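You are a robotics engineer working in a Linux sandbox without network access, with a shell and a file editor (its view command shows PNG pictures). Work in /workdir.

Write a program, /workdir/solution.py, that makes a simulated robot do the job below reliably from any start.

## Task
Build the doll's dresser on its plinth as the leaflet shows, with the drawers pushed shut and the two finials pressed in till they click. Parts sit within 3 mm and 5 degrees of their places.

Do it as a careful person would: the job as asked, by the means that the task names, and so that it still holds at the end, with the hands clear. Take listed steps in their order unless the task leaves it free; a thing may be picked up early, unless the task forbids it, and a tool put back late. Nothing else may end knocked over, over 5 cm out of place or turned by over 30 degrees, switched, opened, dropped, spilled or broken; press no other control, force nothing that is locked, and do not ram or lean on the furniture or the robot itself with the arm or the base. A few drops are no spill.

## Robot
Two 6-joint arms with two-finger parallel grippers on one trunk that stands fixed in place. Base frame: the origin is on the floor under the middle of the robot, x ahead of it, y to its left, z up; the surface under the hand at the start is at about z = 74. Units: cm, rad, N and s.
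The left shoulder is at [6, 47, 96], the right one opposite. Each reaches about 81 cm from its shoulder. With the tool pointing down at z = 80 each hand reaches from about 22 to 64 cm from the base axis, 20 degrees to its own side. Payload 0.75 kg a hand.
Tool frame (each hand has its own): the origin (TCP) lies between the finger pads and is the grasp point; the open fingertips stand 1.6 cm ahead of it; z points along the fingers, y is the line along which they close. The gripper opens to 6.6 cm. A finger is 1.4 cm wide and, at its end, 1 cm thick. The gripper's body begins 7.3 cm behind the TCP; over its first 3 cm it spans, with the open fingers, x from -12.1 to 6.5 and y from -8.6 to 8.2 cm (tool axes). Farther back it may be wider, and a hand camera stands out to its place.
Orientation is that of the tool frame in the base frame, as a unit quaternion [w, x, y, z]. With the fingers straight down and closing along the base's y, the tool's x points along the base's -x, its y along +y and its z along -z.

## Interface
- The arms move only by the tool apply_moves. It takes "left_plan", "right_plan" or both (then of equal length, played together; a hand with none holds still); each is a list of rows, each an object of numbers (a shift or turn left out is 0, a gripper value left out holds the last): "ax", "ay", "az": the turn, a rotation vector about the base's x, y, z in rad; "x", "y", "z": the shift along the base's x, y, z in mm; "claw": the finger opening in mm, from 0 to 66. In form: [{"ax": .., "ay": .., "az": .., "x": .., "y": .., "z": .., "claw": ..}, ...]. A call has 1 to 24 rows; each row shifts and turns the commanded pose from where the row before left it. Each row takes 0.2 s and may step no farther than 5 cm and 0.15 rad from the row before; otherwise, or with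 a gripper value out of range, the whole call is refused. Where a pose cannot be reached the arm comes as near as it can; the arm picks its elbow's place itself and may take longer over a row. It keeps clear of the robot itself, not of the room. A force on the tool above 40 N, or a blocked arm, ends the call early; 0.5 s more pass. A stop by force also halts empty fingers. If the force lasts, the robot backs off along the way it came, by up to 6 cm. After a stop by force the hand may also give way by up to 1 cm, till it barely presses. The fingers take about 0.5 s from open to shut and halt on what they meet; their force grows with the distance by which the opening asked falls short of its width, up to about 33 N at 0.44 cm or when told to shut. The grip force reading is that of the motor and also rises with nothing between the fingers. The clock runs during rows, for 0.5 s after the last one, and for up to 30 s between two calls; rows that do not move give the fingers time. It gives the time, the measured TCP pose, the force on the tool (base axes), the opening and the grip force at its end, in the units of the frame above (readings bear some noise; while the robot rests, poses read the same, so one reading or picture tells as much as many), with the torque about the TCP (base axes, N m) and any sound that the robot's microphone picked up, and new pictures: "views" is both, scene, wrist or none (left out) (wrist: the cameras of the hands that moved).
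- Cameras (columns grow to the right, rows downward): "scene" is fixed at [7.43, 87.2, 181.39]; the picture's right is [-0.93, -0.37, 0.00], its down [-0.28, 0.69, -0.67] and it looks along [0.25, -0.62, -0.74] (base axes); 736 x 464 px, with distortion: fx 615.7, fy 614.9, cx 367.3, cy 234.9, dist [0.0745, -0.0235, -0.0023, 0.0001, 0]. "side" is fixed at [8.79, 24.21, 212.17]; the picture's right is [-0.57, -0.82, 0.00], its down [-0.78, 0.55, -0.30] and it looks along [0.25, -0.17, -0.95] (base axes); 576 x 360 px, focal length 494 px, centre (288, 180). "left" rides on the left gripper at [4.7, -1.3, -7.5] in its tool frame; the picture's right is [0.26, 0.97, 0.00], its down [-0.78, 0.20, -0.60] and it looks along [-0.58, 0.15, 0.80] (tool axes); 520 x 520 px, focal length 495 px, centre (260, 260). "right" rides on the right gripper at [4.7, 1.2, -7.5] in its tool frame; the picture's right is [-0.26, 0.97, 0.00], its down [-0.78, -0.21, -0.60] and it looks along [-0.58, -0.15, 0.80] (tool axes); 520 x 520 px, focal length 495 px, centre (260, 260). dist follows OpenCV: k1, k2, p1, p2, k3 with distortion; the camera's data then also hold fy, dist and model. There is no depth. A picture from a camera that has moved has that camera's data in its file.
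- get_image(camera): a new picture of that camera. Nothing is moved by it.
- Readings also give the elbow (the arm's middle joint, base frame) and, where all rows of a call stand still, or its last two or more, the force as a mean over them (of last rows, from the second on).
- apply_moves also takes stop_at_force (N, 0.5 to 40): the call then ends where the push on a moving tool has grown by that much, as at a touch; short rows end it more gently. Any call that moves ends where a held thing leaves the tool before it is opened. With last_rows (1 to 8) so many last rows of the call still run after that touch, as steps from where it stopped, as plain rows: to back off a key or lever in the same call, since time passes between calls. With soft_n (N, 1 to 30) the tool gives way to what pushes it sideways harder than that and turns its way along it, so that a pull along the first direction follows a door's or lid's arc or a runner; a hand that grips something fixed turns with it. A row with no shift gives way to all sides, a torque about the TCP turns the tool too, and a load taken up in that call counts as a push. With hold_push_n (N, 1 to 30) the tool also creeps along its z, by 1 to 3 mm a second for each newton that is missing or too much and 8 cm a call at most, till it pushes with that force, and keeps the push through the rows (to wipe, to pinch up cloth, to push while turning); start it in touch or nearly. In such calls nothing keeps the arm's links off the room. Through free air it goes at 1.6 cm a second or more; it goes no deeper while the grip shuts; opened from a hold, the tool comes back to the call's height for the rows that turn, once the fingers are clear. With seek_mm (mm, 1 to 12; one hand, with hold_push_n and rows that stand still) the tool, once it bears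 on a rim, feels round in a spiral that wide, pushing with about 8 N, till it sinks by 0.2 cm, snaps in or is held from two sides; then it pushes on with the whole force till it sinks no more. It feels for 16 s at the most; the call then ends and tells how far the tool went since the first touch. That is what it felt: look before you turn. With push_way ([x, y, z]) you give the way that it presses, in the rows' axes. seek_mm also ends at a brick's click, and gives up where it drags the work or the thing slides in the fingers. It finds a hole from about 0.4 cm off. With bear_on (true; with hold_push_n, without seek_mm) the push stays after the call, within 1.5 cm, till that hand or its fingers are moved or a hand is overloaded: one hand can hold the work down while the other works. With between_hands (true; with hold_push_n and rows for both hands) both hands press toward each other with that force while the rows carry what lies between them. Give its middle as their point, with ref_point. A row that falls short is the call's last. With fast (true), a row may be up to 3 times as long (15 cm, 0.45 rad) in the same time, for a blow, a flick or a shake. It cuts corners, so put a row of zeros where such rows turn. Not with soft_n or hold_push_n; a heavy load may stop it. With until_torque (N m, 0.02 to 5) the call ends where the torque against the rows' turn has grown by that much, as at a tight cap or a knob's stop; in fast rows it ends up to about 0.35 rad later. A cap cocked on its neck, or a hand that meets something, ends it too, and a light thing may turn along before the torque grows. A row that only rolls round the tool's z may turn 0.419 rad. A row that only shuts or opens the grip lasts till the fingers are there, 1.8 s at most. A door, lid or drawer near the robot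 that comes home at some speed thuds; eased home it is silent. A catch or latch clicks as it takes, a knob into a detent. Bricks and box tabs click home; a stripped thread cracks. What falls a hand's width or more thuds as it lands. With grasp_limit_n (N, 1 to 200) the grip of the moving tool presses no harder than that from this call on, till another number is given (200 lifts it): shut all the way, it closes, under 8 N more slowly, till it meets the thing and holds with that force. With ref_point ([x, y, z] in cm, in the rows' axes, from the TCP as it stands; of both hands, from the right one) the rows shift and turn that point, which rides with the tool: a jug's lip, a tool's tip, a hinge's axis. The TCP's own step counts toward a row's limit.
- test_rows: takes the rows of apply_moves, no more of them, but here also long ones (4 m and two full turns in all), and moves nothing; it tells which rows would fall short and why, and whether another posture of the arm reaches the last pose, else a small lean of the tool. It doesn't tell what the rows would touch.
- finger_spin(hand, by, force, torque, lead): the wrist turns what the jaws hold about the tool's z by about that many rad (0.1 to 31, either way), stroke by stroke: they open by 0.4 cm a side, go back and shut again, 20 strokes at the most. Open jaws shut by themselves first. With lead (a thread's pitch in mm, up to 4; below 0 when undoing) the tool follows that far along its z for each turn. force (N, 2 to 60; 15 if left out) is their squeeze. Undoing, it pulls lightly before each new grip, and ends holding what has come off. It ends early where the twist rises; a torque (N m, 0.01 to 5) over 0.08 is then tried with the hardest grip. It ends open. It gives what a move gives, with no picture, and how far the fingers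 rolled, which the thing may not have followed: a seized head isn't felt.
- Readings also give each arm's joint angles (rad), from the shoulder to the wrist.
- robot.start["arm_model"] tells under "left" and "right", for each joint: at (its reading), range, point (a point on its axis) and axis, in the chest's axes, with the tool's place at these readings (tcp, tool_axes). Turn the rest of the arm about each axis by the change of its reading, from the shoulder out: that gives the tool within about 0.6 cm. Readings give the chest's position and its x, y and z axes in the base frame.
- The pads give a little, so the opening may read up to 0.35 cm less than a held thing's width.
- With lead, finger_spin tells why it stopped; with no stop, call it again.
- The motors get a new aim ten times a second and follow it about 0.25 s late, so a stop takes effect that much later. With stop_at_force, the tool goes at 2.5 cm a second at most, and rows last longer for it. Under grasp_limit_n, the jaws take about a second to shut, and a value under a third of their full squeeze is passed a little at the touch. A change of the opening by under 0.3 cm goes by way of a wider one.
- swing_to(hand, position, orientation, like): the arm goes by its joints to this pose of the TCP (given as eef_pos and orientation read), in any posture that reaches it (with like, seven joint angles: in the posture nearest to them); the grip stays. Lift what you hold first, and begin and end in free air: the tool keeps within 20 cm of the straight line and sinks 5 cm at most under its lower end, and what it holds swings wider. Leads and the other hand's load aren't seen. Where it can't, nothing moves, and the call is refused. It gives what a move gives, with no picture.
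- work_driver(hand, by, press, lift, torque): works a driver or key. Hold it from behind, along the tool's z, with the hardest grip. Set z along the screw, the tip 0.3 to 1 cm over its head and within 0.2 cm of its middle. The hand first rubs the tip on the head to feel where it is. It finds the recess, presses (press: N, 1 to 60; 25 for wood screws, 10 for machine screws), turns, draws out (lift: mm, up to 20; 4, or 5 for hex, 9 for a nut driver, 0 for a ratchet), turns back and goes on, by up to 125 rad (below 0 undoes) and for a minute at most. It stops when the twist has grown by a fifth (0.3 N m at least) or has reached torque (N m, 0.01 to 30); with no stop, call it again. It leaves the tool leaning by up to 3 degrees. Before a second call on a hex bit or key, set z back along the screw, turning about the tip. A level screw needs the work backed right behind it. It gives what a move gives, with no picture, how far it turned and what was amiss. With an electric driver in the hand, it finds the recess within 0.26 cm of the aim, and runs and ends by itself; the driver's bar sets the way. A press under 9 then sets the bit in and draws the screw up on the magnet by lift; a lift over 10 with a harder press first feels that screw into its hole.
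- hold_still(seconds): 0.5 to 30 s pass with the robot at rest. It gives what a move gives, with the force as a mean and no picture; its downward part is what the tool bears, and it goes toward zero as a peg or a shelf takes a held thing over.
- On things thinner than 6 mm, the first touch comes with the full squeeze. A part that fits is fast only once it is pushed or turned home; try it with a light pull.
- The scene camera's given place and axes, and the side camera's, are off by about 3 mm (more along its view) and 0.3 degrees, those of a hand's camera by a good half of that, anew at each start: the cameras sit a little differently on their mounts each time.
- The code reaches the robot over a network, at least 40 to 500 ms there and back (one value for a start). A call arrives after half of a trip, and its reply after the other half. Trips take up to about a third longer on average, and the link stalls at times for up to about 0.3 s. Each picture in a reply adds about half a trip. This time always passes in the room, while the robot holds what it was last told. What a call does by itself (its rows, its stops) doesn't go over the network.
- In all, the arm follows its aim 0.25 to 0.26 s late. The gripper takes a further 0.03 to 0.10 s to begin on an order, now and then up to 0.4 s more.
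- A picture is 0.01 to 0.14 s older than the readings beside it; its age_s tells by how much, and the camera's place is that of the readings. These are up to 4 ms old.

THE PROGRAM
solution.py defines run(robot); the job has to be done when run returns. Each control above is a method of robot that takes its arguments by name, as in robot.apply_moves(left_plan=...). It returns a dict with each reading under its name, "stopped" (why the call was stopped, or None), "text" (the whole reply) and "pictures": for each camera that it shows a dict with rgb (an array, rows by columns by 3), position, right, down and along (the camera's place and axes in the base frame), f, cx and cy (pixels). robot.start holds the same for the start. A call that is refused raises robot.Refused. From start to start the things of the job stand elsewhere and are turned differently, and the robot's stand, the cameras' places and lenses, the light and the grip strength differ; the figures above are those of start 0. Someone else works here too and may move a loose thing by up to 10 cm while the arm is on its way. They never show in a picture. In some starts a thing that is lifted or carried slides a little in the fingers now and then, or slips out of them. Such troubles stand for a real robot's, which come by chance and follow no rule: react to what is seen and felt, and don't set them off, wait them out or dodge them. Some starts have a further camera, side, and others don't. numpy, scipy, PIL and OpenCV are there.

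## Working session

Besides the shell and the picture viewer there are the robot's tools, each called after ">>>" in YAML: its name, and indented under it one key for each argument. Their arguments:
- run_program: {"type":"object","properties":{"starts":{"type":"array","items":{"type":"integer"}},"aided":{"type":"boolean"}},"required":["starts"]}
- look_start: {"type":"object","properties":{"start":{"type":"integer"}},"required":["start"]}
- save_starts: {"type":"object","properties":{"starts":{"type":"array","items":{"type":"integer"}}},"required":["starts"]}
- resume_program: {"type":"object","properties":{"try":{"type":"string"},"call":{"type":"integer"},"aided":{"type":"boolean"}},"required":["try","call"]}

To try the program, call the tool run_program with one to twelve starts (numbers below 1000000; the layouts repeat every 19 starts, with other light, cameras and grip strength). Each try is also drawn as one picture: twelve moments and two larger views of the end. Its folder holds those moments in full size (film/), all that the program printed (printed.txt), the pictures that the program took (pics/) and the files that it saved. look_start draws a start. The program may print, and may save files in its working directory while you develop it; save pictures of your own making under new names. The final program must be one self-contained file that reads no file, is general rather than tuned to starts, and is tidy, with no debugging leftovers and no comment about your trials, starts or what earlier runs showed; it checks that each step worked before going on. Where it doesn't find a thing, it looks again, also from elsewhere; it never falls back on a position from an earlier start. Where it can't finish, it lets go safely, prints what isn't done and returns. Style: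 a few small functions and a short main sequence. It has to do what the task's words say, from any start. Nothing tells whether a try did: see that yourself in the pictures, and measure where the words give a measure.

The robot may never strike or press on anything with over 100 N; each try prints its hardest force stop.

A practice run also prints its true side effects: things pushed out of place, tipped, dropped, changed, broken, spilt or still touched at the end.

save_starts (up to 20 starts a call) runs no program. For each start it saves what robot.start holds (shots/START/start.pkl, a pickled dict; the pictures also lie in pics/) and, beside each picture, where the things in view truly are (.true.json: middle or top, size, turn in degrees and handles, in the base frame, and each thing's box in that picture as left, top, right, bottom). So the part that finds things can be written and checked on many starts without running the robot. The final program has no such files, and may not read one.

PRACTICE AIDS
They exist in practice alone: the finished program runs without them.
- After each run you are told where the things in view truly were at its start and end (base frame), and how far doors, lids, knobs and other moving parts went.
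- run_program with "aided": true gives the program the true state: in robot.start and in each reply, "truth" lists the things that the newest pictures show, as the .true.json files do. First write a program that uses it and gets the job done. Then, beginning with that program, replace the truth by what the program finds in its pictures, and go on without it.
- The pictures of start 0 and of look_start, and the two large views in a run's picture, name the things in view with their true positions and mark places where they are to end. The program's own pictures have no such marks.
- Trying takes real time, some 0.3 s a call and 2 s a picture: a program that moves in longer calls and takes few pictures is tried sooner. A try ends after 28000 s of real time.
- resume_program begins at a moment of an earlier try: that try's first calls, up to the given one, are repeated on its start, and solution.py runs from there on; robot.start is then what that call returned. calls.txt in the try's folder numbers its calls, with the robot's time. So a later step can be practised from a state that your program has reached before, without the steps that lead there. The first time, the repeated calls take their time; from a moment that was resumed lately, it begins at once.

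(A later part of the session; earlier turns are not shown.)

View /workdir/runs/027_start149/film.png

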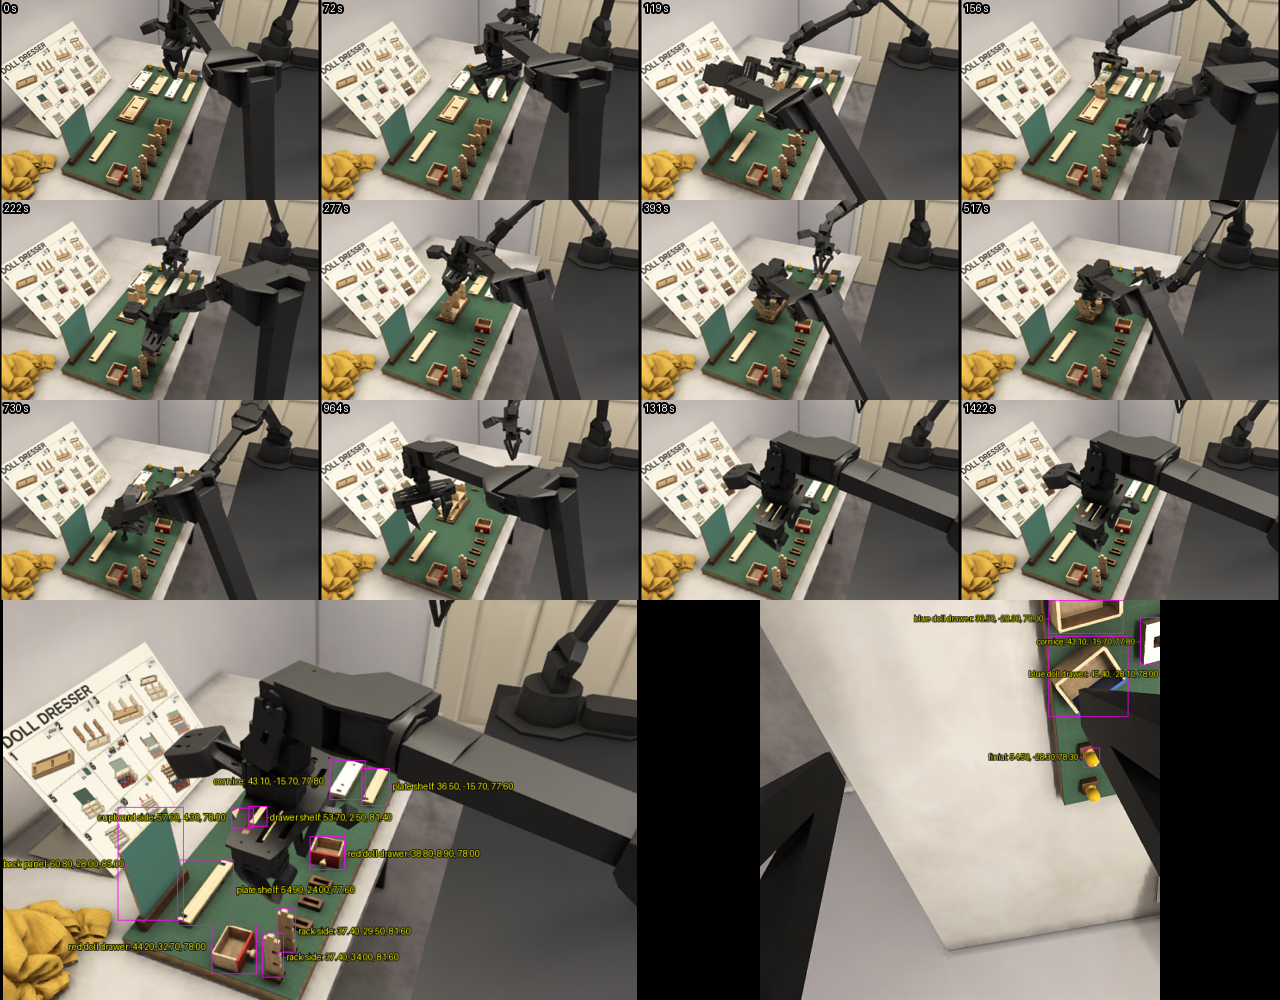

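View /workdir/runs/027_start151/film.png

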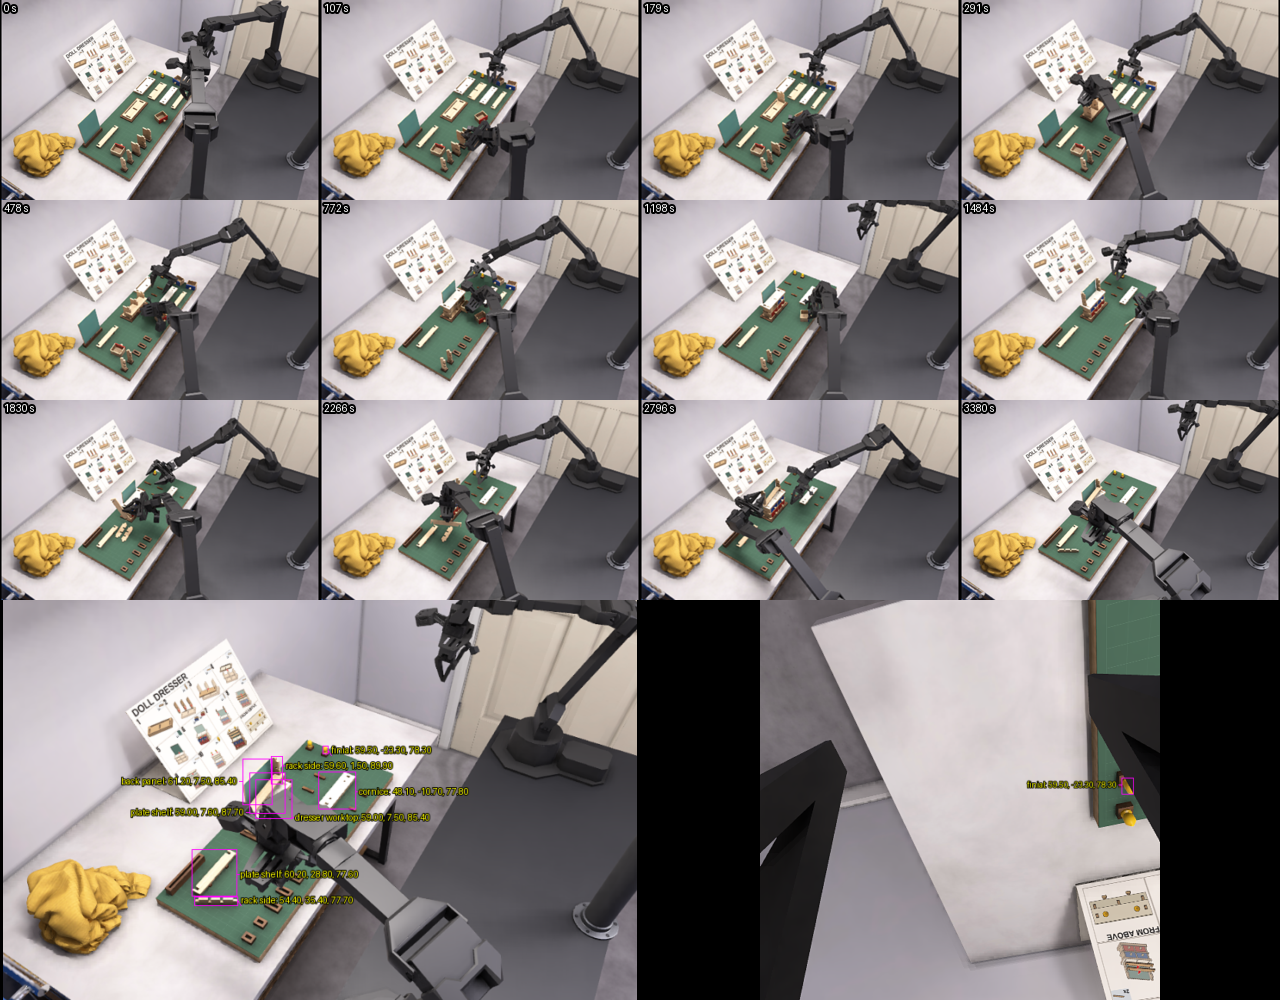

